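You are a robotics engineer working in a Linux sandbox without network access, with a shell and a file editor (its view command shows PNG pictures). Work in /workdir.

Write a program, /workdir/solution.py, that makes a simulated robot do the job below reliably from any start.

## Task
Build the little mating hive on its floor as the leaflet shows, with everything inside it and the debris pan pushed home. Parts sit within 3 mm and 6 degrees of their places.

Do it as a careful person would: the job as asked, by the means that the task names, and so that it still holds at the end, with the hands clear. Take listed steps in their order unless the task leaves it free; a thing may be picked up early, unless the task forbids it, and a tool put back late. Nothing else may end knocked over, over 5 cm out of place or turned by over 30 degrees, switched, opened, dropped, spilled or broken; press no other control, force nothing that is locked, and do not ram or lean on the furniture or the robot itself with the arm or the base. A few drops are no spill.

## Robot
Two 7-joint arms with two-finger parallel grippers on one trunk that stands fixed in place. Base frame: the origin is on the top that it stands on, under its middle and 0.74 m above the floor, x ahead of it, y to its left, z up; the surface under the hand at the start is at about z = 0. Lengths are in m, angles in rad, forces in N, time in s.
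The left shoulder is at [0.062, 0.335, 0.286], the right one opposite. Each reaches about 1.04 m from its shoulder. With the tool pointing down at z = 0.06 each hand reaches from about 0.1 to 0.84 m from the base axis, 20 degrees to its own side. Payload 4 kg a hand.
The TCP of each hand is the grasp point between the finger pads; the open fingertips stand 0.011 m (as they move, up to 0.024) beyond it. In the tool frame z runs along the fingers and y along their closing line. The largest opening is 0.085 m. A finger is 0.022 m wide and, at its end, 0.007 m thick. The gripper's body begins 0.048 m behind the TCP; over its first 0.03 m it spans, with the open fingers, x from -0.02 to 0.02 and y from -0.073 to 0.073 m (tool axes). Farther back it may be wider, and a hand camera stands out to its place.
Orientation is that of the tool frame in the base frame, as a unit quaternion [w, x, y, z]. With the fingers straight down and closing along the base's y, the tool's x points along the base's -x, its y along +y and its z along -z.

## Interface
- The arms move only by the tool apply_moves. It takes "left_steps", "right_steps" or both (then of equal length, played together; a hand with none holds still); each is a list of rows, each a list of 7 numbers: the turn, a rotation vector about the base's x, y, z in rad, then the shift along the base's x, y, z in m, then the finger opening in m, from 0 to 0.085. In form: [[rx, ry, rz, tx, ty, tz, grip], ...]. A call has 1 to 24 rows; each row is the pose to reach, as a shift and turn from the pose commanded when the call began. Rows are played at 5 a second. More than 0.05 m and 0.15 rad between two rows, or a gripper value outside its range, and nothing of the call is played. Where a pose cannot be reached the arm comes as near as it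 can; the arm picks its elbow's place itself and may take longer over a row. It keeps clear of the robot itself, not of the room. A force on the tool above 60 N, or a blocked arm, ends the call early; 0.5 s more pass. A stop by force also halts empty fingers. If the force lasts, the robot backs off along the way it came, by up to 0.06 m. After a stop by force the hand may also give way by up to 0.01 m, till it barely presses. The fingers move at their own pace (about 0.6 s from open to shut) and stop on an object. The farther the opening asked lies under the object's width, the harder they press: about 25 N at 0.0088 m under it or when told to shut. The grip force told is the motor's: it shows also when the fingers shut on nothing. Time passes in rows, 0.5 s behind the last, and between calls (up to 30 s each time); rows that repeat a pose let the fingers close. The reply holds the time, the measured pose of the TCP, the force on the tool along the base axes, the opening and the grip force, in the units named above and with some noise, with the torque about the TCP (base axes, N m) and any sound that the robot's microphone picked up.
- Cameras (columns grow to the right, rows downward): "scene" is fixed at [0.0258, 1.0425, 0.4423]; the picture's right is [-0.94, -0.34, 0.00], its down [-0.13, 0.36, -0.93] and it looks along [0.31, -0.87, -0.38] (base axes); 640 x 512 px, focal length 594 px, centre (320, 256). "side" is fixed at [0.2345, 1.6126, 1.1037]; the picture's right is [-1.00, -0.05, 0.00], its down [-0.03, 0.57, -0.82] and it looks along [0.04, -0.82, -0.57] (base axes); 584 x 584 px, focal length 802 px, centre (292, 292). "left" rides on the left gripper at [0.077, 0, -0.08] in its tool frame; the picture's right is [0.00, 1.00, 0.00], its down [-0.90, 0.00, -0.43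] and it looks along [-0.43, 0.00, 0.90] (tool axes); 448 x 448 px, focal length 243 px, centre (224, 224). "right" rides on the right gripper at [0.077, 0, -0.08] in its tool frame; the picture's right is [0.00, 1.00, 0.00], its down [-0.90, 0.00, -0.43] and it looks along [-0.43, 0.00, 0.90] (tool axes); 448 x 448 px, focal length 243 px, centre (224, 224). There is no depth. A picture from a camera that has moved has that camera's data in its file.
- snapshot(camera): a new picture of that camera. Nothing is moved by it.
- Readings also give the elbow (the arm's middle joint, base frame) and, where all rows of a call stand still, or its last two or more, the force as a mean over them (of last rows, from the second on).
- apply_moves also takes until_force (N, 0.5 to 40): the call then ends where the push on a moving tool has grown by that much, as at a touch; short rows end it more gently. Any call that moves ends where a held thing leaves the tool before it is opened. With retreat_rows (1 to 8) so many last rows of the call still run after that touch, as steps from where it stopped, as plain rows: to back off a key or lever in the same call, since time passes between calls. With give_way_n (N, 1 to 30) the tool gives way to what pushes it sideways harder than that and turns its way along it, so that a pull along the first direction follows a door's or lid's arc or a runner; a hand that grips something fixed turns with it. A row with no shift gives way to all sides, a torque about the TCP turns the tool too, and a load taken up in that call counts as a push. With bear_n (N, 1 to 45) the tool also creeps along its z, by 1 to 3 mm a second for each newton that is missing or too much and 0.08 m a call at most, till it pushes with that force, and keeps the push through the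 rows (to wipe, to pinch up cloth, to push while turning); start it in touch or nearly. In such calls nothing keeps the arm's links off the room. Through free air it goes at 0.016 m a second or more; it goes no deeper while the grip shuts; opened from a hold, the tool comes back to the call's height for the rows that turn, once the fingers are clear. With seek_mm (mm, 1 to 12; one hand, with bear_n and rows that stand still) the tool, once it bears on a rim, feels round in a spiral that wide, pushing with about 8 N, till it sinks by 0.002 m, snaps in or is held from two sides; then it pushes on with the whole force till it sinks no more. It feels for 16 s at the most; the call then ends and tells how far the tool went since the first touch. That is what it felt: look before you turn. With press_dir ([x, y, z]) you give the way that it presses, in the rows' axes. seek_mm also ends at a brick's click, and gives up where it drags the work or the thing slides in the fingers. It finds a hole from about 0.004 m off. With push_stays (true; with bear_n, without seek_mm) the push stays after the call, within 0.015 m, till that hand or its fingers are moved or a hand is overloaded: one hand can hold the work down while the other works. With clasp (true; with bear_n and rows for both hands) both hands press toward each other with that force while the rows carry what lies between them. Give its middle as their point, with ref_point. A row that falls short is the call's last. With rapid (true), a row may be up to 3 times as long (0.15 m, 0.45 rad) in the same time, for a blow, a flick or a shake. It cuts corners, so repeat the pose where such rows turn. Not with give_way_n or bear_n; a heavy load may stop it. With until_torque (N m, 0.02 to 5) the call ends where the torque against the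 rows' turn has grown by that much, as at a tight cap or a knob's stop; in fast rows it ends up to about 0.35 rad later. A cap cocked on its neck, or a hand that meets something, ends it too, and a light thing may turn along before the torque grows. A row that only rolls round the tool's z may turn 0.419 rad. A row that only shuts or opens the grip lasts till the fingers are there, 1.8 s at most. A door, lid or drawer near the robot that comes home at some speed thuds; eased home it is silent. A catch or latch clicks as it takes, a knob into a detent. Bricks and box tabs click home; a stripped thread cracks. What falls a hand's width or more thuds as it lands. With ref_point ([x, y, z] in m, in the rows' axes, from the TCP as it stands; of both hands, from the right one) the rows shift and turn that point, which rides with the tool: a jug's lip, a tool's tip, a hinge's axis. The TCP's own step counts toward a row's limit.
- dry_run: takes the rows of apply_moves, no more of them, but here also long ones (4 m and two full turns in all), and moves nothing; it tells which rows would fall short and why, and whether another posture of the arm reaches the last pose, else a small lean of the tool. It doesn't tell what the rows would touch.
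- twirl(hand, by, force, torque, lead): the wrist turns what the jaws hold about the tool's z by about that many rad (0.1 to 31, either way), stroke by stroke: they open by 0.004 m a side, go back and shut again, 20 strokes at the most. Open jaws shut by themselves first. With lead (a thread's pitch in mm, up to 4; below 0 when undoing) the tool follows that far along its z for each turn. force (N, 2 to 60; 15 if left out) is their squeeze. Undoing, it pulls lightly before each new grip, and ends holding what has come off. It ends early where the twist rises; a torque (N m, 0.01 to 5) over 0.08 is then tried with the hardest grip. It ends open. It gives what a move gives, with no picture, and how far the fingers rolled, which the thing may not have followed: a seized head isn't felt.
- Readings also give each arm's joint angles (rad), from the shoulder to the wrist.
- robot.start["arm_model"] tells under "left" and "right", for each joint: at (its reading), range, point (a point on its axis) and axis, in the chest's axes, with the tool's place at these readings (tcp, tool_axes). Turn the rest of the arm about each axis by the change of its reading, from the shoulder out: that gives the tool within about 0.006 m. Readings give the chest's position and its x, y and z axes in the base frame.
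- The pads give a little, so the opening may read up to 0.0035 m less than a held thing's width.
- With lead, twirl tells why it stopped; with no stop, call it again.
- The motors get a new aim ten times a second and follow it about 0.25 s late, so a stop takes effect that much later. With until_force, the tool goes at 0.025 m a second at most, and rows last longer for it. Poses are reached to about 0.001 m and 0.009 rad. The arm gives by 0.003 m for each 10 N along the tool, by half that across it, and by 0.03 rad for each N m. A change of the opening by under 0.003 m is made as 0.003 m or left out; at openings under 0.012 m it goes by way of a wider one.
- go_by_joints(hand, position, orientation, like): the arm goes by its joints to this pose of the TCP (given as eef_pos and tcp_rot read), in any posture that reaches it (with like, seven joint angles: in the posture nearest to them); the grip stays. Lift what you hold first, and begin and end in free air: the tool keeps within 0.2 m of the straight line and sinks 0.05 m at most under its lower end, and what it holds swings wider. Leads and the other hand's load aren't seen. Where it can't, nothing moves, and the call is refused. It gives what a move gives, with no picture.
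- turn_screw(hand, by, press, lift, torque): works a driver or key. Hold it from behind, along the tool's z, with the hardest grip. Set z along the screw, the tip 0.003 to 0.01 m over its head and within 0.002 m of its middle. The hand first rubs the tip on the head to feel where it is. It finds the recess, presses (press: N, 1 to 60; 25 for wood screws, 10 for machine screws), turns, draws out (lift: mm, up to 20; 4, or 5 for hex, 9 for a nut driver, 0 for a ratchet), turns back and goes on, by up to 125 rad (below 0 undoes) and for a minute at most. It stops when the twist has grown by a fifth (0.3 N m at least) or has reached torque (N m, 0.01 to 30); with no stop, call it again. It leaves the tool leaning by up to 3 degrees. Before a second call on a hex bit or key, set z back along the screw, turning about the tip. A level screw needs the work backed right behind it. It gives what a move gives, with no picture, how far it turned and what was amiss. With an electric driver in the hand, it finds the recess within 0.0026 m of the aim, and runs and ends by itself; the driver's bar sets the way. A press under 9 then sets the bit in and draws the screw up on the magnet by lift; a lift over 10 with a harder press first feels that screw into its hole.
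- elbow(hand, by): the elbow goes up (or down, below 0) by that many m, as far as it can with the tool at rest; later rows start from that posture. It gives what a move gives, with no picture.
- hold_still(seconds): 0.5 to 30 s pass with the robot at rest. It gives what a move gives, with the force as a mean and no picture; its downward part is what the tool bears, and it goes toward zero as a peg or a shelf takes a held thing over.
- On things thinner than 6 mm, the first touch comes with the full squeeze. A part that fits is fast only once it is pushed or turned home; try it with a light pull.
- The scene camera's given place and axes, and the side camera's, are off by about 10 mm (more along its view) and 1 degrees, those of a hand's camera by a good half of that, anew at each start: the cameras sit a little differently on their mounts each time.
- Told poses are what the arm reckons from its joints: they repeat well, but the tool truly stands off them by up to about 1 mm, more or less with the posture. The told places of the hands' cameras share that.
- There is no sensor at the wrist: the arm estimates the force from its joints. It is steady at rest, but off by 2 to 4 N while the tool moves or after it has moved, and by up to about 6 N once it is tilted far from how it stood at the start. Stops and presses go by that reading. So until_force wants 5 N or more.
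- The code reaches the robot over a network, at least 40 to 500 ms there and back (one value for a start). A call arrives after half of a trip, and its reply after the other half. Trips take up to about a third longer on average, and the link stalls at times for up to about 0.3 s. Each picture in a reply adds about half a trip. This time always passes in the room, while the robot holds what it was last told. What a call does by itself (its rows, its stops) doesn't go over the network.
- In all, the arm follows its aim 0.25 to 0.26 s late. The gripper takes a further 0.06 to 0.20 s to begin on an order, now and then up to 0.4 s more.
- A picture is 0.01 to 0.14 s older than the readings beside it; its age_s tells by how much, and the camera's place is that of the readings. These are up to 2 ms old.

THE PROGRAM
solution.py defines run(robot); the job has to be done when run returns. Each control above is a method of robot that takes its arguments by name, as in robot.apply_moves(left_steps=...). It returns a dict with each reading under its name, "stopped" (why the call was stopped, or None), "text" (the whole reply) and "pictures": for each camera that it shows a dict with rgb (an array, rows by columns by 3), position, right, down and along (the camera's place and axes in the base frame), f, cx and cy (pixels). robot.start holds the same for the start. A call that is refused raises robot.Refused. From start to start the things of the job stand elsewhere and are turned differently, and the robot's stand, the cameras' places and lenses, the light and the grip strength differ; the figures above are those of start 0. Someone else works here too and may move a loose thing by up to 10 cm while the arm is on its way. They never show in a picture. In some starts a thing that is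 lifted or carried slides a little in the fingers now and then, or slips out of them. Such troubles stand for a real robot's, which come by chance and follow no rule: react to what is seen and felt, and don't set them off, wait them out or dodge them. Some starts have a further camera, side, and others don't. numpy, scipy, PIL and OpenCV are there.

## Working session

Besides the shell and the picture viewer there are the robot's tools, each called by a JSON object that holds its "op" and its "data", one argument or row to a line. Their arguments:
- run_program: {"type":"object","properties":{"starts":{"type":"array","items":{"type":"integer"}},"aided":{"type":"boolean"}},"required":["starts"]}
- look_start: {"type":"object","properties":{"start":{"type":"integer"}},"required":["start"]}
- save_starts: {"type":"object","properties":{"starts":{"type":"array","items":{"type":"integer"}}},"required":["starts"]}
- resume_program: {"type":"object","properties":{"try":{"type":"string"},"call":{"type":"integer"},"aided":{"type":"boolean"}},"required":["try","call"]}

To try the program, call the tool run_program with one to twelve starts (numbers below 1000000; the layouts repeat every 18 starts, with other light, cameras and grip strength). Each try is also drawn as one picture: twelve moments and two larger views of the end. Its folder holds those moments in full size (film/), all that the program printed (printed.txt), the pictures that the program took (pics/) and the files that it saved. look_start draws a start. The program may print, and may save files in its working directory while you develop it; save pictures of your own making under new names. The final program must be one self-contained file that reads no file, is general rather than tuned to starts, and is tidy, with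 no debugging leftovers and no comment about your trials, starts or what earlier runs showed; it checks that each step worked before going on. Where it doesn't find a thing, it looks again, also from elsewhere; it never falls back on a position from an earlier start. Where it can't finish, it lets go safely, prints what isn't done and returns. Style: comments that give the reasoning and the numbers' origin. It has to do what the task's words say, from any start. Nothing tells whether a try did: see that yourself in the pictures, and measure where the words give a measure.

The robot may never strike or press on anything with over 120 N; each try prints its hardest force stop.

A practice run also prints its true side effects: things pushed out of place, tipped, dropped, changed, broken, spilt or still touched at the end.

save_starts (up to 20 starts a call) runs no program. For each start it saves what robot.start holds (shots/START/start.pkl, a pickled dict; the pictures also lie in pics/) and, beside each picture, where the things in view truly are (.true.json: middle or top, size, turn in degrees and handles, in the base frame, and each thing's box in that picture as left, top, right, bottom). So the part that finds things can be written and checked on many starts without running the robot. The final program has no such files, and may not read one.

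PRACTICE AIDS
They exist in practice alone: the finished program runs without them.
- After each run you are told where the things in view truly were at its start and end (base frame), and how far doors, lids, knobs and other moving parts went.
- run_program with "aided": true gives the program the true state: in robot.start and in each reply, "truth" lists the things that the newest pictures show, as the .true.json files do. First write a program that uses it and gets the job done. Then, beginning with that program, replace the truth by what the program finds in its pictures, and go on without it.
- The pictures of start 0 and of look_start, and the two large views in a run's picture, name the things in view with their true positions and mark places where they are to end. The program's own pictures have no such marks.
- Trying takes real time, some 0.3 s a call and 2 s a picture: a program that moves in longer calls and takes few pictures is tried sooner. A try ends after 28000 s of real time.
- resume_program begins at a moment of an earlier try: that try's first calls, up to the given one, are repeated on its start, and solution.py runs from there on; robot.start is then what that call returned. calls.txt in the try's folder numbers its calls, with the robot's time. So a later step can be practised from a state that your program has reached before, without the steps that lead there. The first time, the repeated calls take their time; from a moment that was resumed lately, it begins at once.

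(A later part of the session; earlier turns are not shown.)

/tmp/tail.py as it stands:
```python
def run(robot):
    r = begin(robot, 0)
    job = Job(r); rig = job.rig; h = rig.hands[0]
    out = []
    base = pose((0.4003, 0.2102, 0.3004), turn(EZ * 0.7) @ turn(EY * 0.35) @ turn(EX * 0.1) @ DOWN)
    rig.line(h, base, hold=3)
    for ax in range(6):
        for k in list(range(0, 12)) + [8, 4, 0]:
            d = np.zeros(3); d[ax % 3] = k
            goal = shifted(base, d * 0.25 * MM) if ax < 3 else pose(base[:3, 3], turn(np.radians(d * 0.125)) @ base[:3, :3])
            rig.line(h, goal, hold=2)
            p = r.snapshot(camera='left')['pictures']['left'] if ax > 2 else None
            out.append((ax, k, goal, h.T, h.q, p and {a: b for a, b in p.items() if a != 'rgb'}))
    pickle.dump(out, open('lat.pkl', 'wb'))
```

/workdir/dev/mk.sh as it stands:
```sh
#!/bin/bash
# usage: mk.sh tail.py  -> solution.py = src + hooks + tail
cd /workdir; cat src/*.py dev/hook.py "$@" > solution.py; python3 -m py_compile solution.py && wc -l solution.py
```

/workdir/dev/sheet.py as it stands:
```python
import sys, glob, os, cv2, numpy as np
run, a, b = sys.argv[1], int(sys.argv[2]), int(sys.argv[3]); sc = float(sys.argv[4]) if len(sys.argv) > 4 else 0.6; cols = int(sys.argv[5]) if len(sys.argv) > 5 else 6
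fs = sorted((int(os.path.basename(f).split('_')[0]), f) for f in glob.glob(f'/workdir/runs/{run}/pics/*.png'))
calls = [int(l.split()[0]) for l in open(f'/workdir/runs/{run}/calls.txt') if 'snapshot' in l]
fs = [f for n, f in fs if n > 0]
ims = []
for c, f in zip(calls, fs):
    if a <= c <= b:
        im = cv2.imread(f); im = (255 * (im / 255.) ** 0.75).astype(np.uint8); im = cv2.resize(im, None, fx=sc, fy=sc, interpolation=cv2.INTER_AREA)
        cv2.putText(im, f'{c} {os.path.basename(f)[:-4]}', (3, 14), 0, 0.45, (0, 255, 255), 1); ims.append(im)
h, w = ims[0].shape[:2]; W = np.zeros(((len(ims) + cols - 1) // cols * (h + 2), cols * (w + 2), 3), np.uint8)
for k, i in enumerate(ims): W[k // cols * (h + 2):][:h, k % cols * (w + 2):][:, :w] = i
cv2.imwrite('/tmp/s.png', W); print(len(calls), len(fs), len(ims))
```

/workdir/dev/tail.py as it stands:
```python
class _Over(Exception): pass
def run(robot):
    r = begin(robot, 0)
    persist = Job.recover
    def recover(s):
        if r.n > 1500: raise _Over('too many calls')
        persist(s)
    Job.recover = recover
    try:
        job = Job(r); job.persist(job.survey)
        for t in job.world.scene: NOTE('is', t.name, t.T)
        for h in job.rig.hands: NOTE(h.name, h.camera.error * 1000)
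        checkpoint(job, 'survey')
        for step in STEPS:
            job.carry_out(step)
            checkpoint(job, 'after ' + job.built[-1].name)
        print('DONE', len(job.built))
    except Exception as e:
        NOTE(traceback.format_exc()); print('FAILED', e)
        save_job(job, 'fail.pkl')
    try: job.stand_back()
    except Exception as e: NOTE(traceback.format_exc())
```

View /workdir/runs/034_start228/film.png

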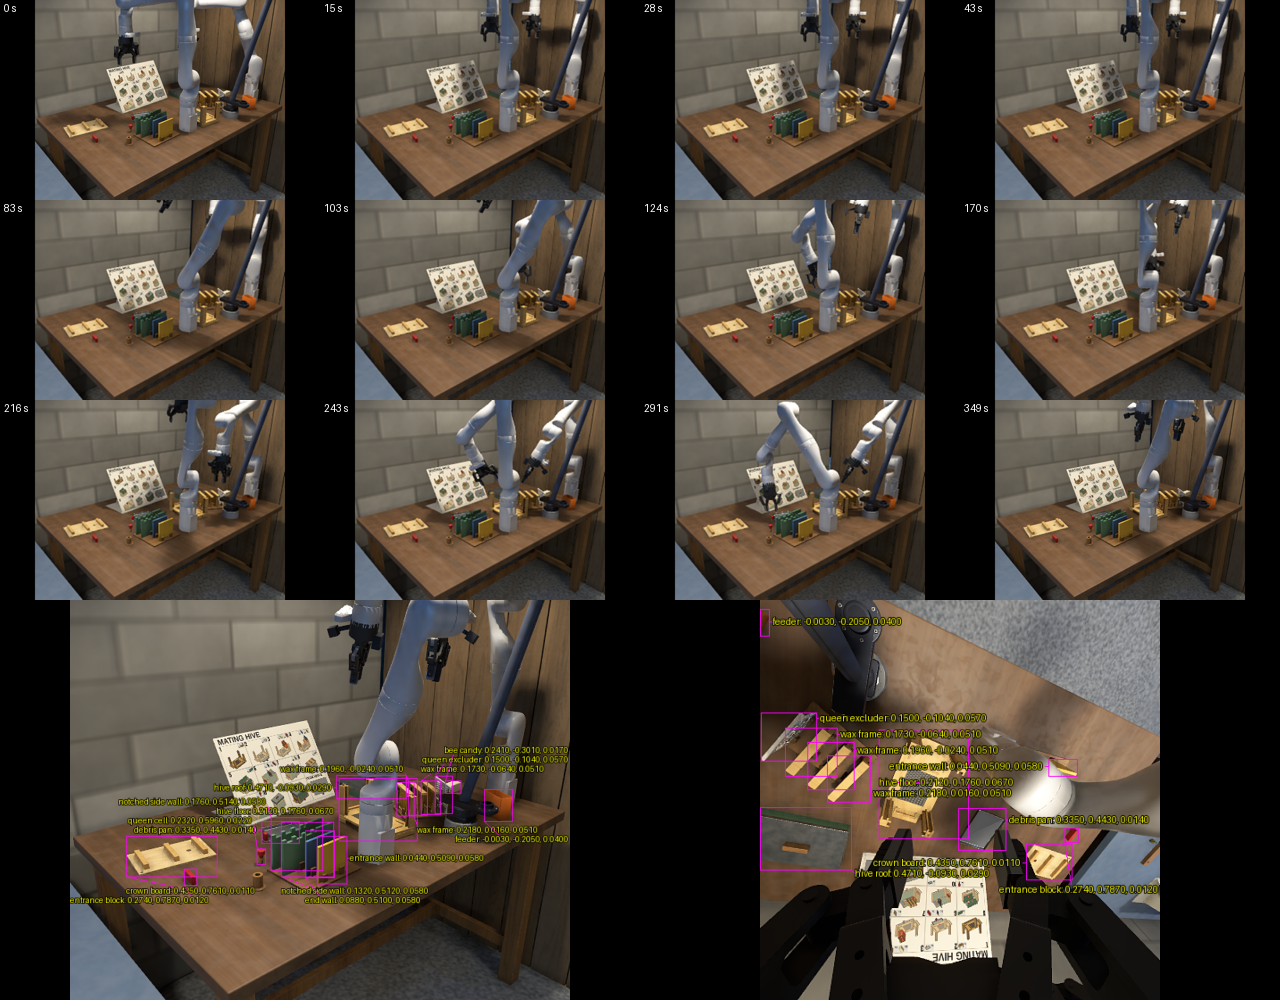

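```bash
cd /workdir; cp solution.py /tmp/solution_034.py; sed 's/for step in STEPS:/for step in STEPS[:1]:/' dev/tail.py > dev/tail_first.py; dev/mk.sh dev/tail_first.py
```

```text
3291 solution.py
```

{"op": "run_program", "data": {
  "starts": [228],
  "aided": true
}}

```text
start 228: the program ran to its end; ended at 449 s after 169 calls; force stops 0; side effects: none; picture: runs/035_start228/film.png
truly, at the start (base frame, m): hive floor middle [0.119, 0.183, 0.067], turned 173.0 degrees; debris pan middle [0.328, 0.443, 0.014], turned 160.0 degrees; notched side wall middle [0.132, 0.512, 0.058], turned -88.0 degrees; notched side wall middle [0.176, 0.514, 0.058], turned -88.0 degrees; entrance wall middle [0.044, 0.509, 0.058], turned -88.0 degrees; end wall middle [0.088, 0.51, 0.058], turned -88.0 degrees; wax frame middle [0.173, -0.064, 0.051], turned -120.0 degrees; wax frame middle [0.196, -0.024, 0.051], turned -120.0 degrees; wax frame middle [0.218, 0.016, 0.051], turned -120.0 degrees; queen excluder middle [0.15, -0.104, 0.057], turned -120.0 degrees; feeder middle [-0.003, -0.205, 0.04], turned 67.0 degrees; bee candy middle [0.241, -0.301, 0.017], turned -179.0 degrees; crown board middle [0.435, 0.761, 0.011], turned 82.0 degrees; queen cell middle [0.232, 0.596, 0.022], turned 59.0 degrees; entrance block middle [0.274, 0.787, 0.012], turned 84.0 degrees; hive roof middle [0.471, -0.093, 0.029], turned 87.0 degrees
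truly, at the end (base frame, m): hive floor middle [0.377, 0.192, 0.067], turned -90.0 degrees; debris pan middle [0.355, 0.175, 0.018], turned -90.0 degrees; notched side wall middle [0.132, 0.512, 0.058], turned -88.0 degrees; notched side wall middle [0.176, 0.514, 0.058], turned -88.0 degrees; entrance wall middle [0.044, 0.509, 0.058], turned -88.0 degrees; end wall middle [0.088, 0.51, 0.058], turned -88.0 degrees; wax frame middle [0.173, -0.064, 0.051], turned -120.0 degrees; wax frame middle [0.196, -0.024, 0.051], turned -120.0 degrees; wax frame middle [0.218, 0.016, 0.051], turned -120.0 degrees; queen excluder middle [0.15, -0.104, 0.057], turned -120.0 degrees; feeder middle [-0.003, -0.205, 0.04], turned 67.0 degrees; bee candy middle [0.241, -0.301, 0.017], turned -179.0 degrees; crown board middle [0.435, 0.761, 0.011], turned 82.0 degrees; queen cell middle [0.232, 0.596, 0.022], turned 59.0 degrees; entrance block middle [0.274, 0.787, 0.012], turned 84.0 degrees; hive roof middle [0.471, -0.093, 0.029], turned 87.0 degrees
DONE 1
```

```bash
cd /workdir; cut -c1-220 runs/035_start228/notes.txt | grep -v "confirm\|orient" | head -50; python3 dev/sheet.py 034_start228 45 90 0.7 4
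```

```text
[42] is room <531.2 249.5 0.2 yaw -0.08 tilt 0.01>
[42] is leaflet <482.8 280.0 8.0 yaw 4.05 tilt 59.70>
[42] is easel <482.8 280.0 0.0 yaw 4.05 tilt 0.00>
[42] is floor <103.6 185.5 0.2 yaw 173.20 tilt 0.04>
[42] is wall rack <111.0 512.2 0.1 yaw -87.75 tilt 0.09>
[42] is entrance wall <45.0 509.6 8.0 yaw -87.71 tilt 0.09>
[42] is end wall <88.8 511.3 8.1 yaw -87.60 tilt 0.06>
[42] is side wall <133.0 513.1 8.1 yaw -87.80 tilt 0.10>
[42] is side wall <177.0 514.7 8.2 yaw -87.78 tilt 0.13>
[42] is frame rack <185.4 -44.4 0.2 yaw -119.63 tilt 0.15>
[42] is frame <219.6 15.7 8.2 yaw -119.66 tilt 0.12>
[42] is frame <196.9 -24.4 8.3 yaw -119.65 tilt 0.19>
[42] is frame <173.9 -64.6 8.1 yaw -119.52 tilt 0.29>
[42] is excluder <151.2 -104.4 8.1 yaw -119.58 tilt 0.16>
[42] is crown board <436.8 762.6 0.2 yaw 82.13 tilt 0.06>
[42] is debris pan <325.0 430.9 -0.3 yaw 159.80 tilt 0.19>
[42] is roof <472.5 -93.1 -0.2 yaw 87.31 tilt 0.25>
[42] is feeder <-3.1 -205.8 0.1 yaw 66.90 tilt 0.16>
[42] is candy <243.0 -300.8 0.1 yaw 0.85 tilt 0.06>
[42] is entrance block <275.9 789.5 0.0 yaw 85.01 tilt 0.01>
[42] is queen cell <233.2 597.3 -0.1 yaw 2.07 tilt 0.00>
[42] left [-7.1676  6.957  -2.7967  0.7056 -4.0661 -4.3345]
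[42] right [ -3.3059   0.7095 -10.7195   3.5166   0.3117  -5.8743]
[42] CHECKPOINT survey cpu 66 wall 170
[42] site here <103.6 185.5 0.2 yaw 173.20 tilt 0.04> inf 725
[42] site <375.0 175.0 0.0 yaw -90.00 tilt 0.00> 0.389 16.6
[42] TAKE floor right lean 0 [ 94.5     58.     115.5044] [-1. -0. -0.] open 49 cost 0.389
[53] gap 24.8 of 25
[57] measure floor <102.8 184.2 149.4 yaw 173.05 tilt 0.44> in hand [-0.9287 -0.2257  0.6059] base [0. 0. 0.] [   0.7244    0.7244    0.6708 2242.    ] [0. 0. 0. 0.] [np.float64(0.72)]
[57] lifted 0.543 0.41 260 208
[63] measure floor <377.6 174.2 157.5 yaw -90.01 tilt 1.44> in hand [-2.5418 -0.3812  1.2302] base [0. 0. 0.] [   0.6975    0.6975    0.8998 2296.    ] [0. 0. 0. 0.] [np.float64(0.7)]
[66] stopped apply_moves stopped in row 11 (right hand): the force on the tool changed by as much as was asked; the commanded pose now lies on the row's line, as far along as the tool got
[71] TAKE debris pan left lean 12 [  3.5181 -73.      37.5512] [-0. -1. -0.] open 40 cost 2.45
[81] gap 16 of 16
[85] measure debris pan <324.1 432.0 149.9 yaw 159.47 tilt 0.46> in hand [-0.0048  0.0795 -0.3213] base [0. 0. 0.] [  0.661    0.661    0.9181 688.    ] [0. 0. 0. 0.] [np.float64(0.66)]
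[85] lifted 0.249 0.41 100 92
[90] witness [ 79.8112  -6.415  201.3813]
[94] measure debris pan <1.8 -137.3 44.5 yaw -0.04 tilt 0.26> in hand [ 0.1943 -0.5757  0.3804] base [-0.4758  1.1903  0.0527] [   0.7186    0.7186    0.816  1922.    ] [   0.7896    0.7896    0.9385 2978.    ] [np.float
[97] stopped apply_moves stopped in row 11 (left hand): the force on the tool changed by as much as was asked; the commanded pose now lies on the row's line, as far along as the tool got
[102] TAKE debris pan right lean 0 [  0.    -73.     37.921] [0. 1. 0.] open 40 cost 0.0414
[114] gap 16 of 16
[115] witness [ 45.5066   5.0847 204.7485]
[119] measure debris pan <-0.2 -129.2 -0.3 yaw 0.09 tilt 0.05> in hand [ 0.5215 -0.5005 -0.0312] base [-0.253   0.0507  0.1834] [   0.7363    0.7363    0.8729 1826.    ] [   0.8001    0.8001    0.964  3024.    ] [np.floa
[119] pan gripped <-0.2 -129.3 -0.5 yaw 0.09 tilt 0.06>
[121]    home_in 0.462 [0.5428 1.4176 1.4877]
[122]    home_in 0.462 [0.5428 1.4176 1.4877]
[123]    home_in 0.792 [0.5428 1.4176 1.4877]
[124]    home_in 0.478 [0.5428 1.4176 1.4877]
[125]    home_in 0.484 [0.5428 1.4176 1.4877]
[126]    home_in 0.492 [-5.1111 -4.2439  1.4933]
21 21 9
```

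View /tmp/s.png

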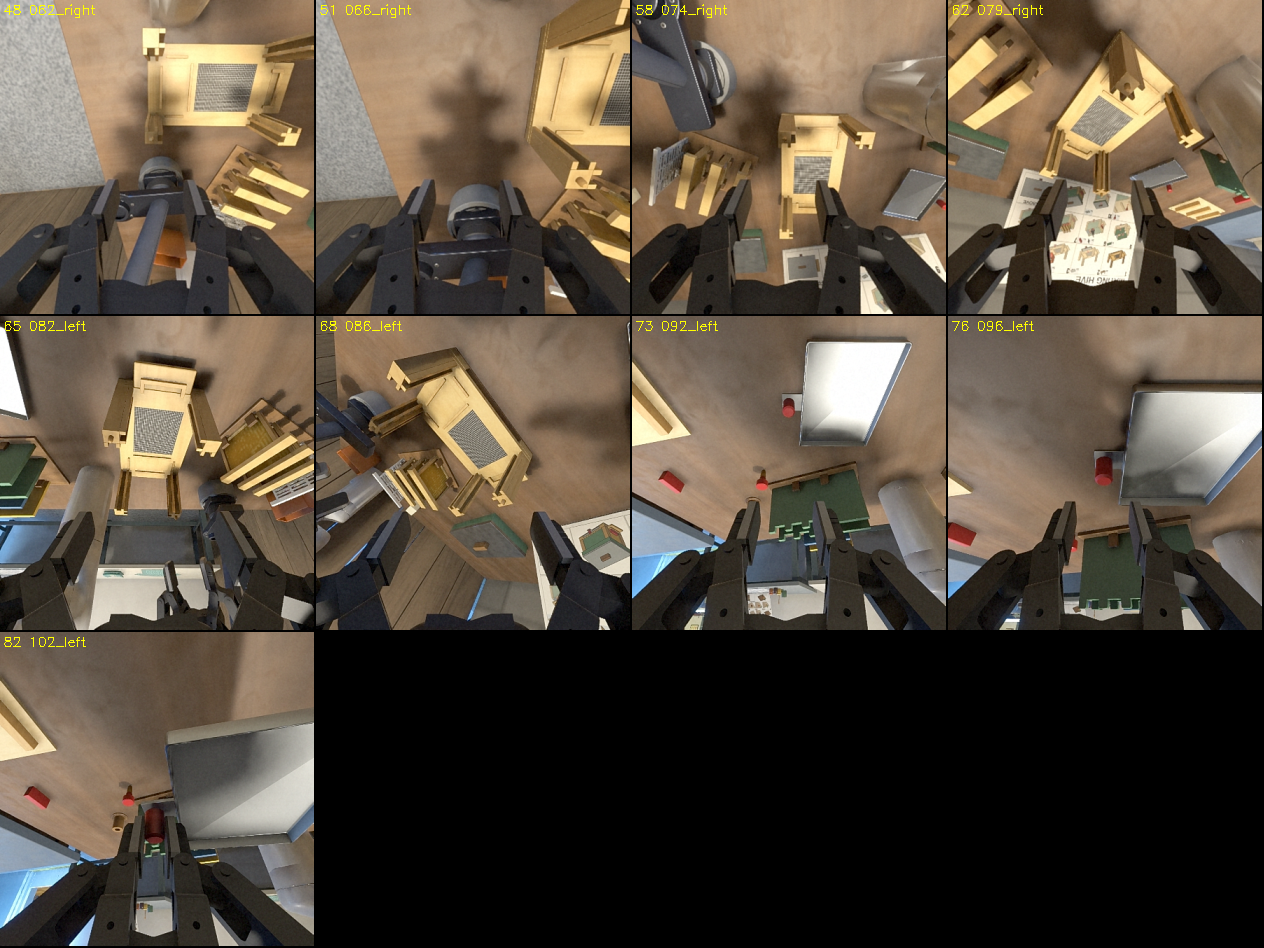

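```bash
cd /workdir; sed -n 60,140p dev/off.py; cat runs/034_start228/pics/102_left.json; cat runs/034_start228/pics/096_left.json; sed -n 225,323p src/f_planning.py
```

```text
    class Refused(Exception): pass
    def __init__(s,st):
        s.start=st; s.arms={h:Arm(st,h) for h in HANDS}; s.q={h:np.array(st[h+'_joint angles']) for h in HANDS}; s.gap={h:.085 for h in HANDS}; s.n=0; s.t=0; s.log=[]; s.width=lambda h:0
    def rep(s):
        r={'stopped':None}; s.n+=1
        for h in HANDS:
            T=s.arms[h].tool(s.q[h]); x,y,z,w=Rotation.from_matrix(T[:3,:3]).as_quat()
            r.update({h+'_eef_pos':T[:3,3].tolist(),h+'_tcp_rot':[w,x,y,z],h+'_joint angles':s.q[h].tolist(),h+'_finger_gap':s.gap[h],h+'_ft_force':[0,0,0],h+'_grasp_force':0})
        return r
    def hold_still(s,seconds): s.t+=seconds; return s.rep()
    def go_by_joints(s,hand,position,orientation,like):
        s.t+=abs(s.q[hand]-like).max()/0.33; s.q[hand]=np.array(like); return s.rep()
    def apply_moves(s,left_steps=None,right_steps=None,**kw):
        for h,rows in zip(HANDS,(left_steps,right_steps)):
            if rows:
                T0=s.arms[h].tool(s.q[h]); s.t+=len(rows)/5+.5
                for r in rows:
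                    g=pose(T0[:3,3]+r[3:6],turn(r[:3])@T0[:3,:3]); q,ok=s.arms[h].settle(s.q[h][None],g[None],10)
                    s.q[h]=q[0].clip(s.arms[h].low,s.arms[h].high); s.gap[h]=max(r[6],s.width(h))
        return s.rep()
def records(run):
    f=open(f'/workdir/runs/{run}/rec.pkl','rb'); out=[]
    while True:
        try: out.append(pickle.load(f))
        except EOFError: return out
def rec_views(run,cams=None):
    R=records(run); st=R[0][2]; arms={h:Arm(st,h) for h in HANDS}; cams=cams or {h:Camera() for h in HANDS}; out=[]; last=st
    files=[f for f in sorted(glob.glob(f'/workdir/runs/{run}/pics/*.png'),key=lambda f:int(f.split('/')[-1].split('_')[0])) if '/000_' not in f]
    for n,(name,kw,rep) in enumerate(R):
        if name=='snapshot':
            h=kw['camera']
            balls=np.vstack([POLE_BALLS]+[arms[k].balls(np.array(last[k+'_joint angles']),min(.085,last[k+'_finger_gap']))[0] for k in HANDS])
            pic=dict(rep['pictures'][h]); pic['rgb']=cv2.imread(files[len(out)])[...,::-1].copy()
            v=View(pic,cams[h],balls); v.hand=h; v.n=n; v.truth=rep.get('truth'); out.append(v)
            w,x,y,z=last[h+'_tcp_rot']; v.tool=pose(last[h+'_eef_pos'],Rotation.from_quat([x,y,z,w]).as_matrix())
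        elif isinstance(rep,dict): last=rep
    return out,cams
def load_ck(run,n=None):
    fs=sorted(glob.glob(f'/workdir/runs/{run}/ck_*.pkl'),key=lambda f:int(f.split('_')[-1][:-4]))
    f=fs[-1] if n is None else f'/workdir/runs/{run}/ck_{n}.pkl'
    class U(pickle.Unpickler):
        def persistent_load(s,k): return None if k=='robot' else globals()[k]
    return U(open(f,'rb')).load()

import json
def pic_views(run,cams):
    out=[]
    for f in sorted(glob.glob(f'/workdir/runs/{run}/pics/*.png'),key=lambda f:int(f.split('/')[-1].split('_')[0])):
        if '/000_' in f: continue
        p=json.load(open(f[:-3]+'json')); p['rgb']=cv2.imread(f)[...,::-1].copy(); h=f[:-4].split('_')[-1]
        T=pose(p['position'],np.array([p['right'],p['down'],p['along']]).T)@inverse(MOUNT)
        v=View(p,cams[h],placed(T,np.vstack([HAND_BALLS,finger_balls(.085)]))); v.hand=h; out.append(v)
    return out
def rectify(v,T,u,w,ur,wr,sc=16,gamma=.6,grid=5):
    """plane through T's origin spanned by local axes u,w; ranges in mm"""
    a=np.arange(ur[0],ur[1],1/sc); b=np.arange(wr[1],wr[0],-1/sc)
    P=(a[None,:,None]*np.array(u)+b[:,None,None]*np.array(w))*MM
    im=look_up(v.rgb,v.pixels(carry(inverse(v.T)@T,P)),True).astype(float); im=(255*(im/np.percentile(im,97)).clip(0,1)**gamma).astype(np.uint8).copy()
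    for x in range(int(np.ceil(ur[0])),ur[1]):
        p=int((x-ur[0])*sc); cv2.line(im,(p,0),(p,12 if x%grid==0 else 5),(0,255,255),1)
        if x%grid==0: cv2.putText(im,str(x),(p-8,24),0,.4,(0,255,255),1)
    for z in range(int(np.ceil(wr[0])),wr[1]):
        p=int((wr[1]-z)*sc); cv2.line(im,(0,p),(12 if z%grid==0 else 5,p),(0,255,255),1); cv2.line(im,(im.shape[1]-6,p),(im.shape[1],p),(0,255,255),1)
        if z%grid==0: cv2.putText(im,str(z),(14,p+4),0,.4,(0,255,255),1)
    return im
def first_call(run):
    return sum(1 for l in open(f'/workdir/runs/{run}/calls.txt') if l[0].isdigit())-(sum(isinstance(r[2],dict) for r in records(run))-1)
def loadp(f):
    class U(pickle.Unpickler):
        def persistent_load(s,k): return None if k=='robot' else globals()[k]
    return U(open(f,'rb')).load()
def survey_views(run):
    fs=sorted(glob.glob(f'/workdir/runs/{run}/ck_*.pkl'),key=lambda f:int(f.split('_')[-1][:-4])); job=loadp(fs[0]); n=int(fs[0].split('_')[-1][:-4])
    cams={h.name:h.camera for h in job.rig.hands}; R=records(run); files=[f for f in sorted(glob.glob(f'/workdir/runs/{run}/pics/*.png'),key=lambda f:int(f.split('/')[-1].split('_')[0])) if '/000_' not in f]; V=[]
    for i,(name,kw,rep) in enumerate(R[:n+1]):
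        if name=='snapshot':
            last=R[i-1][2]; h=kw['camera']
            balls=np.vstack([POLE_BALLS]+[x.arm.balls(np.array(last[x.name+'_joint angles']),min(.085,last[x.name+'_finger_gap']))[0] for x in job.rig.hands])
            pic=dict(rep['pictures'][h]); pic['rgb']=cv2.imread(files[len(V)])[...,::-1].copy(); V.append(View(pic,cams[h],balls))
    return job,V
def upgrade(job,run):
{"position": [0.4532, 0.4624, 0.2283], "right": [-0.343, -0.9393, 0.0005], "down": [-0.6113, 0.2235, 0.7592], "along": [-0.7133, 0.2601, -0.6509], "f": 242.6, "cx": 224.0, "cy": 224.0, "age_s": 0.034}{"position": [0.4535, 0.4613, 0.1186], "right": [-0.3514, -0.9362, -0.007], "down": [-0.6141, 0.2249, 0.7566], "along": [-0.7068, 0.2702, -0.6539], "f": 242.6, "cx": 224.0, "cy": 224.0, "age_s": 0.052}    """Grasps from every side round the line on which the jaws close, with the camera either way.

    The pads meet the thing at one of the centres (mm) and the fingertips reach beyond it
    by one of these lengths; the earlier a centre is named and the longer the length, the better.
    """
    found = []
    for (i, centre), extra in itertools.product(enumerate(centres), beyond):
        for pitch, sign in itertools.product(np.radians(np.arange(0, 360, 12)), (1, -1)):
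            y = sign * unit(across)
            z = turn(y * pitch) @ (-EZ if abs(y[2]) < 0.9 else EX)
            tool = pose(np.array(centre) * MM + z * (extra * MM - fingertip(width * MM)), np.array([np.cross(y, z), y, z]).T)
            found.append(Grasp(tool, width * MM, cost + 0.5 * ((i + 1) // 2) + 75 * MM * (beyond[0] - extra)))
    return found


def along(centre, axis, *offsets):
    """The centre, and the places either way from it along an axis."""
    return [centre] + [centre + sign * offset * axis for offset in offsets for sign in (1, -1)]


CORNERS = list(itertools.product((1, -1), repeat=2))
GRASPS = {
    FLOOR: sum((grasps([(94.5 * a, 58 * b, 108)], EX, 25, [17]) + grasps([(98 * a, 54.5 * b, 108)], EY, 25, [17], 0.5)
                for a, b in CORNERS), []),
    # Jaws that close along the pan keep it from swinging down about its knob.
    PAN: grasps([(0, -73, 21)], EY, 16, [8]) + grasps([(0, -78.5, 18)], EX, 16, [10, 4], 1.5),
    FEEDER: grasps(along((0, 0, 66), EY, 22), EX, 45, [14]),
    CANDY: grasps([(0, 0, 29)], EX, 32, [5]) + grasps([(0, 0, 29)], EY, 72, [5], 1.0),
    END_WALL: grasps(along((0, 0, 91), EX, 24), EY, 8, [17, 8]),
    ENTRANCE_WALL: grasps(along((0, 0, 91), EX, 24), EY, 8, [17, 8]),
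    SIDE_WALL: grasps(along((0, 0, 85), EX, 40), EY, 8, [15, 6]),
    EXCLUDER: grasps(along((0, 0, 94), EY, 25), EX, 6, [9, 4]),
    BLOCK: grasps(along((0, 0, 17), EX, 4, 7.5), EY, 50, [7, 3]) + grasps(along((0, 0, 16), EY, 14), EX, 12, [7, 2]),
    FRAME: grasps(along((0, 0, 82), EY, 25), EX, 18, [12, 8, 4]),
    # The crown board hangs level from its middle batten only; the others serve to fetch it from afar.
    CROWN: (grasps(along((0, 0, 16), EY, 20, 36), EX, 14, [7, 3])
            + sum((grasps([(82 * a, 36 * b, 17.5)], EX, 14, [5], 9.0) for a, b in CORNERS), [])),
    CELL: sum((grasps([(0, 0, 38)], turn(EZ * angle) @ EX, 21.6, [4]) for angle in np.radians(np.arange(0, 180, 15))), []),
    ROOF: grasps(along((0, 0, 48), EX, 16), EY, 14, [8, 3]) + grasps([(0, 0, 48)], EX, 60, [8, 3], 0.7),
}


def bite(shape, tools, width):
    """For each tool pose in the shape's frame: on how many square millimetres both pads lie on it."""
    x, back = np.mgrid[-10:11:2, 1:26:2].reshape(2, -1) * MM
    pads = np.array([np.c_[x, np.full(len(x), side * (width / 2 - 0.8 * MM)), fingertip(width) - back, 0 * x] for side in (1, -1)])
    points = placed(tools[:, None], pads.reshape(-1, 4))[..., :3]
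    return 4 * (shape.distance(points.reshape(-1, 3)) == 0).reshape(-1, 2, len(x)).all(1).sum(1)


@functools.cache
def pinches(shape):
    """Grasps drawn at random on any two opposite faces, for a part that lies any way.

    They are the dearer the less of the pads is used and the farther the part's middle lies from them.
    """
    boxes = np.flatnonzero(~shape.round) if shape is not FLOOR else []
    # On its broad side the feeder just fits between the jaws, from bottom to rim.
    found = grasps([(14, 0, 40), (-14, 0, 40)], EZ, 80, [12], 4.0) if shape is FEEDER else []
    found = [grasp for grasp in found if grasp.tool[0, 2] * grasp.tool[0, 3] < -0.8 * abs(grasp.tool[0, 3])]
    if shape is CELL:
        # Stood on its cap, the cell can be had from aslant only by the cap's upper edge.
        return [Grasp(shifted(grasp.tool, -5 * MM * EZ), grasp.width, 2.0) for grasp in GRASPS[CELL] if grasp.tool[2, 2] > 0]
    alone, count = [Thing("part", shape, np.eye(4))], 8000
    for i, j, axis in itertools.product(boxes, boxes, range(3)):
        low, high = np.maximum(shape.low[i], shape.low[j]), np.minimum(shape.high[i], shape.high[j])
        width, across = shape.high[j, axis] - shape.low[i, axis], np.eye(3)[axis]
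        low[axis] = high[axis] = shape.low[i, axis] + width / 2
        if not 0 < width < 0.075 or (high > low).sum() < 2:
            continue
        y = DICE.choice([1, -1], (count, 1)) * across
        z = spins(across, np.radians(DICE.choice(np.r_[0:360:15, 0:360:45, 0:360:90], count))) @ np.roll(across, 1)
        x = np.cross(y, z)
        tips = (DICE.uniform(low, high, (count, 3)) + DICE.uniform(0, 12 * MM, (count, 1)) * z
                + DICE.uniform(-9 * MM, 9 * MM, (count, 1)) * x)
        # The tips' corners stop 1.6 mm short of the far side, on which the part may be lying.
        beyond = (tips - shape.middle) * np.sign(z) + 11 * MM * abs(x) - shape.half + 1.6 * MM
        tips -= beyond.clip(0) * np.sign(z) * (abs(z) > 0.45)
        tools = poses_of(np.stack([x, y, z], 2), tips - fingertip(width) * z)
        tools = tools[room_from_things(placed(tools, finger_balls(width + 4 * MM)), alone, False) > MM][:1200]
        tools = tools[room_from_things(placed(tools, HAND_BALLS), alone, False) > 4 * MM]
        areas, tips = bite(shape, tools, width), tools[:, :3, 3] + fingertip(width) * tools[:, :3, 2]
        costs = 2 + (250 - areas).clip(0) / 60 + 25 * np.linalg.norm(np.cross(tips - shape.middle, across), axis=1)
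        found += [Grasp(tools[k], width, costs[k], True) for k in np.flatnonzero(areas > 45)[:int(120 + 4000 * (high - low).sum())]]
    return found


def push(pitch, sign):
    """Nearly shut fingers, 3 mm over the pan's tab and 4 mm behind its knob."""
    gap, y, z = 5 * MM, sign * EX, turn(EX * pitch) @ -EZ
    tips = [(0, back * MM, (6 + 11 * abs(math.sin(pitch))) * MM) for back in range(-130, -80)]
    tools = np.array([pose(tip - z * fingertip(gap), np.array([np.cross(y, z), y, z]).T) for tip in tips])
    knob = Thing("knob", Shape(rod(0, -73, 8, (3, 28), RED)), np.eye(4))
    return Grasp(tools[room_from_things(placed(tools, finger_balls(gap)), [knob], False) > 4 * MM][-1], gap)


PUSHES = [push(pitch, sign) for pitch in np.radians(np.arange(-48, 49, 12)) for sign in (1, -1)]
# Nearly shut fingers, lengthwise in the feeder, 5 mm over the candy.
PRESSES = [Grasp(pose(EZ * (CANDY.most[2] + 5 * MM + fingertip(5 * MM)), np.diag([-sign, sign, -1])), 5 * MM) for sign in (1, -1)]
```

```bash
cd /workdir; cat src/e_world.py; sed -n 1,110p src/f_planning.py
```

```text
# ----------------------------------------------------------------------------
# What is known of the table.
# ----------------------------------------------------------------------------
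HALF_TURN = flat(0, 0, np.pi)
UPRIGHT = [np.eye(4)]


def lying(shape, *turns):
    """The poses in which the shape rests on the table after each of these turns (degrees)."""
    rotations = [turn(np.radians(vector)) for vector in turns]
    return [pose(-R @ shape.middle * [1, 1, 0] - EZ * (shape.edges[:, :3] @ R[2]).min(), R) for R in rotations]


# How far a thing may be off, as turns and shifts.  In the jaws it lies flat against the pads,
# but may slide down and turn between them; in a seat it keeps within the play of grooves or pegs,
# unless it has been left sitting askew or high.
IN_JAWS = np.array([0.005, 0.08, 0.008, 0.8 * MM, 0.6 * MM, 3 * MM])
SEATED = np.array([0.005, 0.005, 0.005, 0.5 * MM, 0.5 * MM, 0.5 * MM])
IN_RACK = np.array([0.02, 0.02, 0.02, 2 * MM, 2 * MM, 0.5 * MM])
IN_SLOT = np.array([0.003, 0.003, 0.008, 0.7 * MM, 3 * MM, 0.4 * MM])
ASKEW = np.array([0.02, 0.02, 0.03, 2 * MM, 2 * MM, 3 * MM])
FALLEN = np.repeat([0.05, 3 * MM], 3)

# A thing whose pictures score this much is taken without trying other places.
SURE = 0.58
# How far a thing is looked for that someone has moved (by up to 0.1 m).
MOVED = 0.14
RESTS = {CELL: UPRIGHT + lying(CELL, (0, 76, 0)), BLOCK: UPRIGHT + lying(BLOCK, (0, 90, 0), (90, 0, 0))}


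class World:
    """The things of the job; those that have been found make up the scene."""

    def __init__(self):
        def new(name, shape, at=np.eye(4), on=None):
            return Thing(name, shape, at, on)

        self.room = new("room", ROOM)
        self.leaflet, self.table = new("leaflet", LEAFLET, LEAN, self.room), new("table", TABLE, on=self.room)
        self.easel = new("easel", EASEL, on=self.room)
        self.floor, self.pan = new("floor", FLOOR), new("debris pan", PAN)
        self.feeder, self.candy = new("feeder", FEEDER), new("candy", CANDY)
        self.block, self.crown = new("entrance block", BLOCK), new("crown board", CROWN)
        self.cell, self.roof = new("queen cell", CELL), new("roof", ROOF)
        self.stand = new("cell stand", CELL_STAND)
        # The racks hold their parts 44 and 46 mm apart, on a base 8 mm thick.
        self.wall_rack, self.frame_rack = new("wall rack", WALL_RACK), new("frame rack", FRAME_RACK)
        walls = zip(("entrance wall", "end wall", "side wall", "side wall"), (ENTRANCE_WALL, END_WALL, SIDE_WALL, SIDE_WALL))
        self.entrance_wall, self.end_wall, *self.side_walls = (
            new(name, shape, flat(0, (44 * i - 66) * MM, z=8 * MM), self.wall_rack) for i, (name, shape) in enumerate(walls))
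        frames = zip(("frame", "frame", "frame", "excluder"), (FRAME, FRAME, FRAME, EXCLUDER))
        *self.frames, self.excluder = (
            new(name, shape, flat((46 * i - 69) * MM, 0, z=8 * MM), self.frame_rack) for i, (name, shape) in enumerate(frames))
        self.things = [thing for value in vars(self).values() for thing in np.atleast_1d(value)]
        # The arms also keep clear of what stands for the things that haven't been seen.
        self.scene, self.unseen = [], []

    def on_table(self, places, margin=0.0):
        """Which places lie on the table, as far as that is known."""
        if self.room not in self.scene:
            return np.linalg.norm(places - [0.3, 0], axis=1) < 0.9
        local = carry(inverse(self.room.T), np.c_[places, np.zeros(len(places))])[:, :2]
        return ((local > TABLE.least[:2] + margin) & (local < TABLE.most[:2] - margin)).all(1)

    def forget(self, thing):
        self.scene = [other for other in self.scene if other not in family(thing, self.things)]

    def telling(self, thing):
        """What is looked for to find the thing: the racks' bases are of the table's colour,
        so their parts speak for them."""
        group = family(thing, self.things)
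        return group if thing.shape in GRASPS else [member for member in group[1:] if member is not self.easel] or group

    def admit(self, thing):
        self.scene += [member for member in family(thing, self.things) if member is not self.table and member not in self.scene]

    def find(self, thing, views, near=None, first=False):
        """Search the views for the thing with what rides on it; if found, it joins the scene.

        near is a place and a distance to keep to.  With first, it is first tried where it was.
        """
        def within(places):
            return self.on_table(places) & (near is None or np.linalg.norm(places - near[0][:2], axis=1) < near[1])

        was = thing.T
        self.forget(thing)
        best = self.confirm(thing, views, False) if first else 0
        best_pose = thing.T if best else was
        for rest in RESTS.get(thing.shape, UPRIGHT):
            if best > SURE:
                break
            thing.T = rest
            for rank, move in enumerate(likely_places(views, self.scene, self.telling(thing), within, 4)):
                thing.T = move @ rest
                score = self.confirm(thing, views) * (0.97 - 0.07 * rank)
                if score > best:
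                    best, best_pose = score, thing.T
        thing.T = best_pose
        thing.turn_toward(was)
        if best > 0:
            self.admit(thing)
        return best > 0

    def confirm(self, thing, views, turning=True):
        """Fit the thing from where it is thought to be; zero if the pictures don't bear it out."""
        scene, telling = list(dict.fromkeys(self.scene + family(thing, self.things))), self.telling(thing)
        views, free = sorted(views, key=lambda v: -v.worth(telling))[:4], {thing: standing(15 * MM, 0.2)}
        start, around = thing.T, np.linspace(-1, 1, 13) * (4 * MM + 0.08 * thing.shape.radius)

        def fitted(motion, carefully=False):
            thing.T = motion @ start
            with on_trial(views):
                if carefully:
                    careful_fit(views, scene, free, [telling])
                else:
                    fit(views, scene, free, telling, (20, 16, 12, 9, 7, 6) * (thing is self.room) + (4, 3, 2, 1.5, 1.5))
                return support(views, scene, telling), thing.T

        found, thing.T = best = fitted(np.eye(4))
        if found.score < GOOD and found.colours > 0.3 and thing is not self.room:
            thing.T = start
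            motions = likely_motions(views, scene, telling, pose(thing.middle()), 0, 0, np.linspace(-0.2, 0.2, 21), around, around, 0)
            found, thing.T = best = max([best, *map(fitted, motions[:2])], key=lambda option: option[0])
            if 0.25 < found.score < GOOD:
                found, thing.T = max(best, fitted(thing.T @ inverse(start), True), key=lambda option: option[0])
        if turning and thing.shape in (CROWN, FLOOR):
            self.orient(thing, views, scene)
        NOTE("confirm", thing.name, thing.T, found)
        # Where the table meets the dark walls, much of its edge doesn't show; in deep shade paint has to speak for a thing.
        enough = 0.3 if thing is self.room or not turning and found.colours > 0.9 and thing.shape in (CELL, BLOCK) else 0.45
        return found.score if found.edges > enough and found.colours > 0.3 and found.length > 25 else 0

    def square_room(self, views):
        """The leaflet stands up to 0.1 m off the table's middle and a little askew: so when
        the two have been found together, each is fitted by itself."""
        poses = []
        for thing in self.table, self.leaflet:
            motions = likely_motions(views, self.scene, [thing], self.room.T, 0, 0, np.arange(-0.18, 0.18, 0.012),
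                                     np.arange(-54, 43, 6) * MM, np.arange(-132, 133, 6) * MM, 0)
            poses.append([*motions, np.eye(4)][0] @ level(self.room.T))
        self.room.T, self.easel.T = poses
        self.leaflet.T = self.easel.T @ LEAN

    def hunt(self, part, views, reach):
        """Search the views for a part that may lie any way within this reach; if found, it joins the scene, loose.

        If only its colour is found, it is left there for the next search to start from.
        """
        def fitted(T, doubt=FALLEN, favour=1.0):
            part.T = T
            with on_trial(views):
                fit(views, scene, {part: doubt}, [part], (4, 3, 2.5, 2, 1.5, 1.5, 1.5))
                found = support(views, scene, [part])
            # Nothing floats.  Of two poses that fit, the one that accounts for more edges is right.
            if room_from_things(placed(part.T, shape.skin[:, :4] * [1, 1, 1, 0]), self.scene) > 8 * MM:
                found = Support(0, 0, 0, 0)
            merit = max(0, found.edges - 0.4) * found.length * found.colours * favour
            return (merit, hunt.scores(part.T[None], True)[0]), part.T, found

        def best():
            return max(options, key=lambda option: option[0])[1:]

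        part.fix_to(None)
        self.forget(part)
        was, shape, scene = part.T, part.shape, self.scene + [part]
        hunt = Hunt(views, self.scene, shape, was, self.table)
        options = [fitted(T) for T in (was, *hunt.best(reach, True), *hunt.best(reach, False))]
        options += [fitted(T) for T in best()[0] @ shape.flips]
        # A part that seems to lie nearly flat on the table does so, unless that fits clearly worse.
        options += [fitted(shape.rested(T), standing(3 * MM, 0.05), 1.15)
                    for _, T, _ in options if not differ(shape.rested(T), T, 8 * MM, 0.2)]
        T, found = best()
        NOTE("hunt", part.name, T, np.array(found))
        part.T = T if found.colours > 0.6 else was
        if found.edges < FAIR or found.colours < 0.35 or found.length < 150:
            return False
        # A plain box is the same either way up.  The feeder's open end is told from its
        # bottom by the corners inside, of which 0.4 and more show where they are and under 0.2 where not.
        ways = T, T @ pose(2 * shape.middle, turn(EX * np.pi))
        if shape is FEEDER:
            insides = [support(views, self.scene + [lining], [lining]) for lining in (Thing("lining", LINING, way) for way in ways)]
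            T = ways[np.argmax([(inside.edges - 0.25) * inside.length for inside in insides])]
        part.T = max(ways, key=lambda way: way[2, 2]) if len(shape.low) == 1 else T
        self.admit(part)
        return True

    def review(self, views, place, built):
        """See whether the parts round a place where something has fallen still stand as they did."""
        self.refresh(views, place, [])
        for part in [thing for thing in self.scene if thing.shape in GRASPS and thing not in (self.floor, *built)]:
            carrier, at = part.on, part.at
            if math.dist(part.middle()[:2], place[:2]) > 0.25:
                continue
            with on_trial(views):
                fit(views, self.scene, {part: SEATED}, [part])
                found, part.at = support(views, self.scene, [part]), at
            if found.length > 200 and found.edges < SURE:
                was = part.T
                if not self.hunt(part, views, 0.2) or not differ(part.T, was, 2 * MM, 0.03):
                    part.on, part.at = carrier, at
                    self.admit(part)

    def follow(self, part, views, swing):
        """Look for a held part that may have slid by up to 36 mm and swung round the pads by up to this angle."""
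        def fitted(motion):
            part.T = motion @ was
            with on_trial(views):
                careful_fit(views, self.scene, {part: IN_JAWS}, [[part]])
                return support(views, self.scene, [part]).score, part.T

        was, to_beat = part.T, support(views, self.scene, [part]).score + 0.1
        motions = likely_motions(views, self.scene, [part], part.pivot(), 0, np.arange(-swing, swing, 0.025), 0,
                                 np.linspace(-4, 4, 5) * MM, 0, np.arange(-6, 37, 1.5) * MM)
        score, found = max(map(fitted, motions), key=lambda option: option[0], default=(0, was))
        NOTE("   wide", score, to_beat, apart(found, was))
        part.T = found if score > to_beat else was

    def find_candy(self, view):
        """Find the candy within its play in the feeder, from above.  Its edges are easily taken
        for the feeder's own, but its top is lighter than the gap all round, also in the shade."""
        rim = CANDY.edges[CANDY.edges[:, 2] > CANDY.most[2] - 0.1 * MM][::3]
        places = [flat(x * MM, y * MM, yaw, 2 * MM)
                  for x in np.arange(-5, 5.1, 0.5) for y in np.arange(-7.5, 7.6, 0.5) for yaw in np.arange(-2, 3) * 0.03]
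        to_camera = inverse(view.T) @ self.feeder.T @ np.array(places)
        inside, outside = (placed(to_camera, np.c_[rim[:, :3] + side * MM * unit(rim[:, 6:9] * [1, 1, 0]), rim[:, 9]])[..., :3]
                           for side in (1, -1))
        steps_up = look_up(view.shades, view.pixels(inside))[..., 2] - look_up(view.shades, view.pixels(outside))[..., 2]
        shown = view.visible(inside.reshape(-1, 3), [self.feeder]).reshape(steps_up.shape)
        self.candy.T = self.feeder.T @ places[(np.tanh(steps_up) * shown).sum(1).argmax()]

    def in_sight(self, thing, views):
        """The share of the thing's upper faces that the best of the views would show."""
        points = np.vstack([carry(t.T, t.shape.skin[t.shape.skin[:, 3:6] @ t.T[2, :3] > 0.4][::5, :3]) for t in self.telling(thing)])
        others = [other for other in self.scene if other not in family(thing, self.things)]
        return max(view.visible(carry(inverse(view.T), points), others).mean() for view in views)

    def refresh(self, views, place, but):
        """Bring up to date what else is in good sight near this place."""
        for thing in list(self.scene):
            if (thing.on is None and thing not in (self.room, *but) and math.dist(thing.middle(), place) < 0.3
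                    and self.in_sight(thing, views) > 0.8):
                self.find(thing, views, (thing.middle(), MOVED), True)
                self.admit(thing)

    def orient(self, thing, views, scene):
        """Of the two ways round that a nearly symmetric thing may stand, take the one that fits.

        Only the edges that differ are compared; up to 0.35 of any edges seem to be there by chance.
        Seen along its length a side wall fits both ways nearly alike, and then it is left as it was.
        """
        telltale, ways, merits = Thing(thing.name, thing.shape.telltale, np.eye(4), thing), (thing.T, thing.T @ HALF_TURN), []
        for way in ways:
            thing.T = way
            merits.append(sum((found.edges - 0.35) * found.length for found in (support([view], scene, [telltale]) for view in views)))
        NOTE("orient", thing.name, *merits)
        thing.T = ways[int(merits[1] > merits[0] + 0.3 * abs(merits[0]))]
def NOTE(*a): pass

# ----------------------------------------------------------------------------
# Planning: room to move, grasps, postures and routes.
# ----------------------------------------------------------------------------
NO_BALLS = np.zeros((0, 4))
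AMPLE = 0.05
WIDE = 0.085
SWIVELS = np.array([0, -0.3, 0.3, -0.65, 0.65, -1.0, 1.0])


def room_from_things(balls, things, table=True):
    """For each set of balls, how near it comes to the things or the table (AMPLE at most)."""
    flat_list = balls.reshape(-1, 4)
    undersides = flat_list[:, 2] - flat_list[:, 3]
    gaps = np.minimum(undersides, AMPLE) if table else np.full(len(undersides), AMPLE)
    for thing in things:
        T, shape = thing.T, thing.shape
        near = np.flatnonzero(undersides < thing.middle()[2] + abs(T[2, :3]) @ shape.half + AMPLE)
        local = (flat_list[near, :3] - T[:3, 3]) @ T[:3, :3]
        close = (np.maximum(abs(local - shape.middle) - shape.half, 0) ** 2).sum(1) < (flat_list[near, 3] + AMPLE) ** 2
        near = near[close]
        gaps[near] = np.minimum(gaps[near], shape.distance(local[close]) - flat_list[near, 3])
    return gaps.reshape(balls.shape[:-1]).min(-1)


def room_from_balls(balls, others):
    """For each set of balls, how near it comes to other balls (one set for all, or one for each)."""
    balls, others = np.float32(balls), np.float32(others)
    a, b = balls[..., :3], others[..., :3]
    squares = (a * a).sum(-1)[..., None] + (b * b).sum(-1)[..., None, :] - 2 * a @ b.swapaxes(-1, -2)
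    return (np.sqrt(abs(squares)) - balls[..., 3:] - others[..., None, :, 3]).min((-1, -2))


def placed(tools, balls):
    """The balls of a tool frame at each of these poses."""
    centres = balls[:, :3] @ tools[..., :3, :3].swapaxes(-1, -2) + tools[..., None, :3, 3]
    return np.concatenate([centres, np.broadcast_to(balls[:, 3:], (*centres.shape[:-1], 1))], -1)


def raised(T, heights):
    return shifted(T, np.outer(heights, EZ))


class Space:
    """The room that one arm has among some things and the rest of the robot.

    The limbs' shapes and paths are less exactly known than the hand's, so they are
    given 8 mm more from things; the robot itself is given 18 mm more, since
    it refuses to come closer than about 15 mm to itself.
    """

    def __init__(self, arm, things, others, gap, load=NO_BALLS):
        self.arm, self.things, self.gap, self.load = arm, things, gap, load
        self.others = np.vstack([TRUNK_BALLS, others])

    def room(self, q, hand_too=True):
        out, carriers = [np.zeros(0)], self.arm.carriers
        column, upper, limbs = (carriers == 0).sum(), (carriers <= 1).sum(), len(carriers)
        for i in range(0, len(q), 200):
            balls = self.arm.balls(q[i:i + 200], self.gap, self.load)
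            from_robot = np.minimum(room_from_balls(balls[:, column:], self.others),
                                    room_from_balls(balls[:, (carriers <= 3).sum():], balls[:, :upper]))
            from_things = room_from_things(balls[:, column:limbs], self.things) - 8 * MM
            if hand_too:
                from_things = np.minimum(from_things, room_from_things(balls[:, limbs:], self.things))
            out.append(np.minimum(from_robot - 18 * MM, from_things))
        return np.concatenate(out)

    def postures(self, lines, hand_too=False):
        """For each line of tool poses: the best postures along it, and what they cost (inf: none).

        Dear are a swung elbow, little room, joints near their stops, and a stretched
        elbow or wrist, where small steps of the tool ask for large ones of the joints.
        """
        count, length = lines.shape[:2]
        best, costs = np.zeros((count, length, 7)), np.full(count, np.inf)
        for swivel in SWIVELS:
            todo = np.flatnonzero(costs > abs(swivel) + 0.15)
            if len(todo) == 0:
                break
            q, good = self.arm.solve(lines[todo], swivel)
            q, good = q.reshape(-1, length, 7), good.reshape(-1, length).all(1)
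            good &= (abs(np.diff(q, axis=1)) < 1.5).all((1, 2))
            todo, q = todo[good], q[good]
            room = self.room(q.reshape(-1, 7), hand_too).reshape(-1, length).min(1)
            cost = (abs(swivel) + 40 * (0.03 - room).clip(0) + np.where(room > 0.012 * hand_too, 0, np.inf)
                    + 5 * (0.25 - self.arm.slack(q).min(1)).clip(0) + 3 * (0.6 - q[..., 3].min(1)).clip(0)
                    + 4 * (0.35 - abs(q[..., 5]).min(1)).clip(0))
            better = cost < costs[todo]
            best[todo[better]], costs[todo[better]] = q[better], cost[better]
        return best, costs

    def route(self, start, goal, lean=np.pi):
        """Postures that lead from start to goal by straight moves of the joints, or None.

        lean is how far a load may tip on the way.  20 mm of room are wanted, except
        near the ends, and less is put up with only if there is no such way.
        """
        ends = np.array([start, goal])
        end_rooms = self.room(ends)
        uprights = self.arm.links(ends)[:, 7, 2, :3]
        least_cosine = -np.inf if lean > 2 else math.cos(lean + math.acos(np.clip(uprights[0] @ uprights[1], -1, 1)) / 2)

        def passable(q, spare=0.0):
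            tools = self.arm.links(q)[:, 7]
            needed = np.minimum(wanted + spare, (np.minimum(end_rooms, 0.01) - MM + 0.15 * travels(q[:, None] - ends)).min(1))
            return ((tools[:, 2, :3] @ uprights.T).max(1) > least_cosine) & (self.room(q) >= needed)

        upright = uprights[0] if lean < np.pi / 2 else None
        for wanted, find_stops in ((0.02, lambda: ends[:0]),
```

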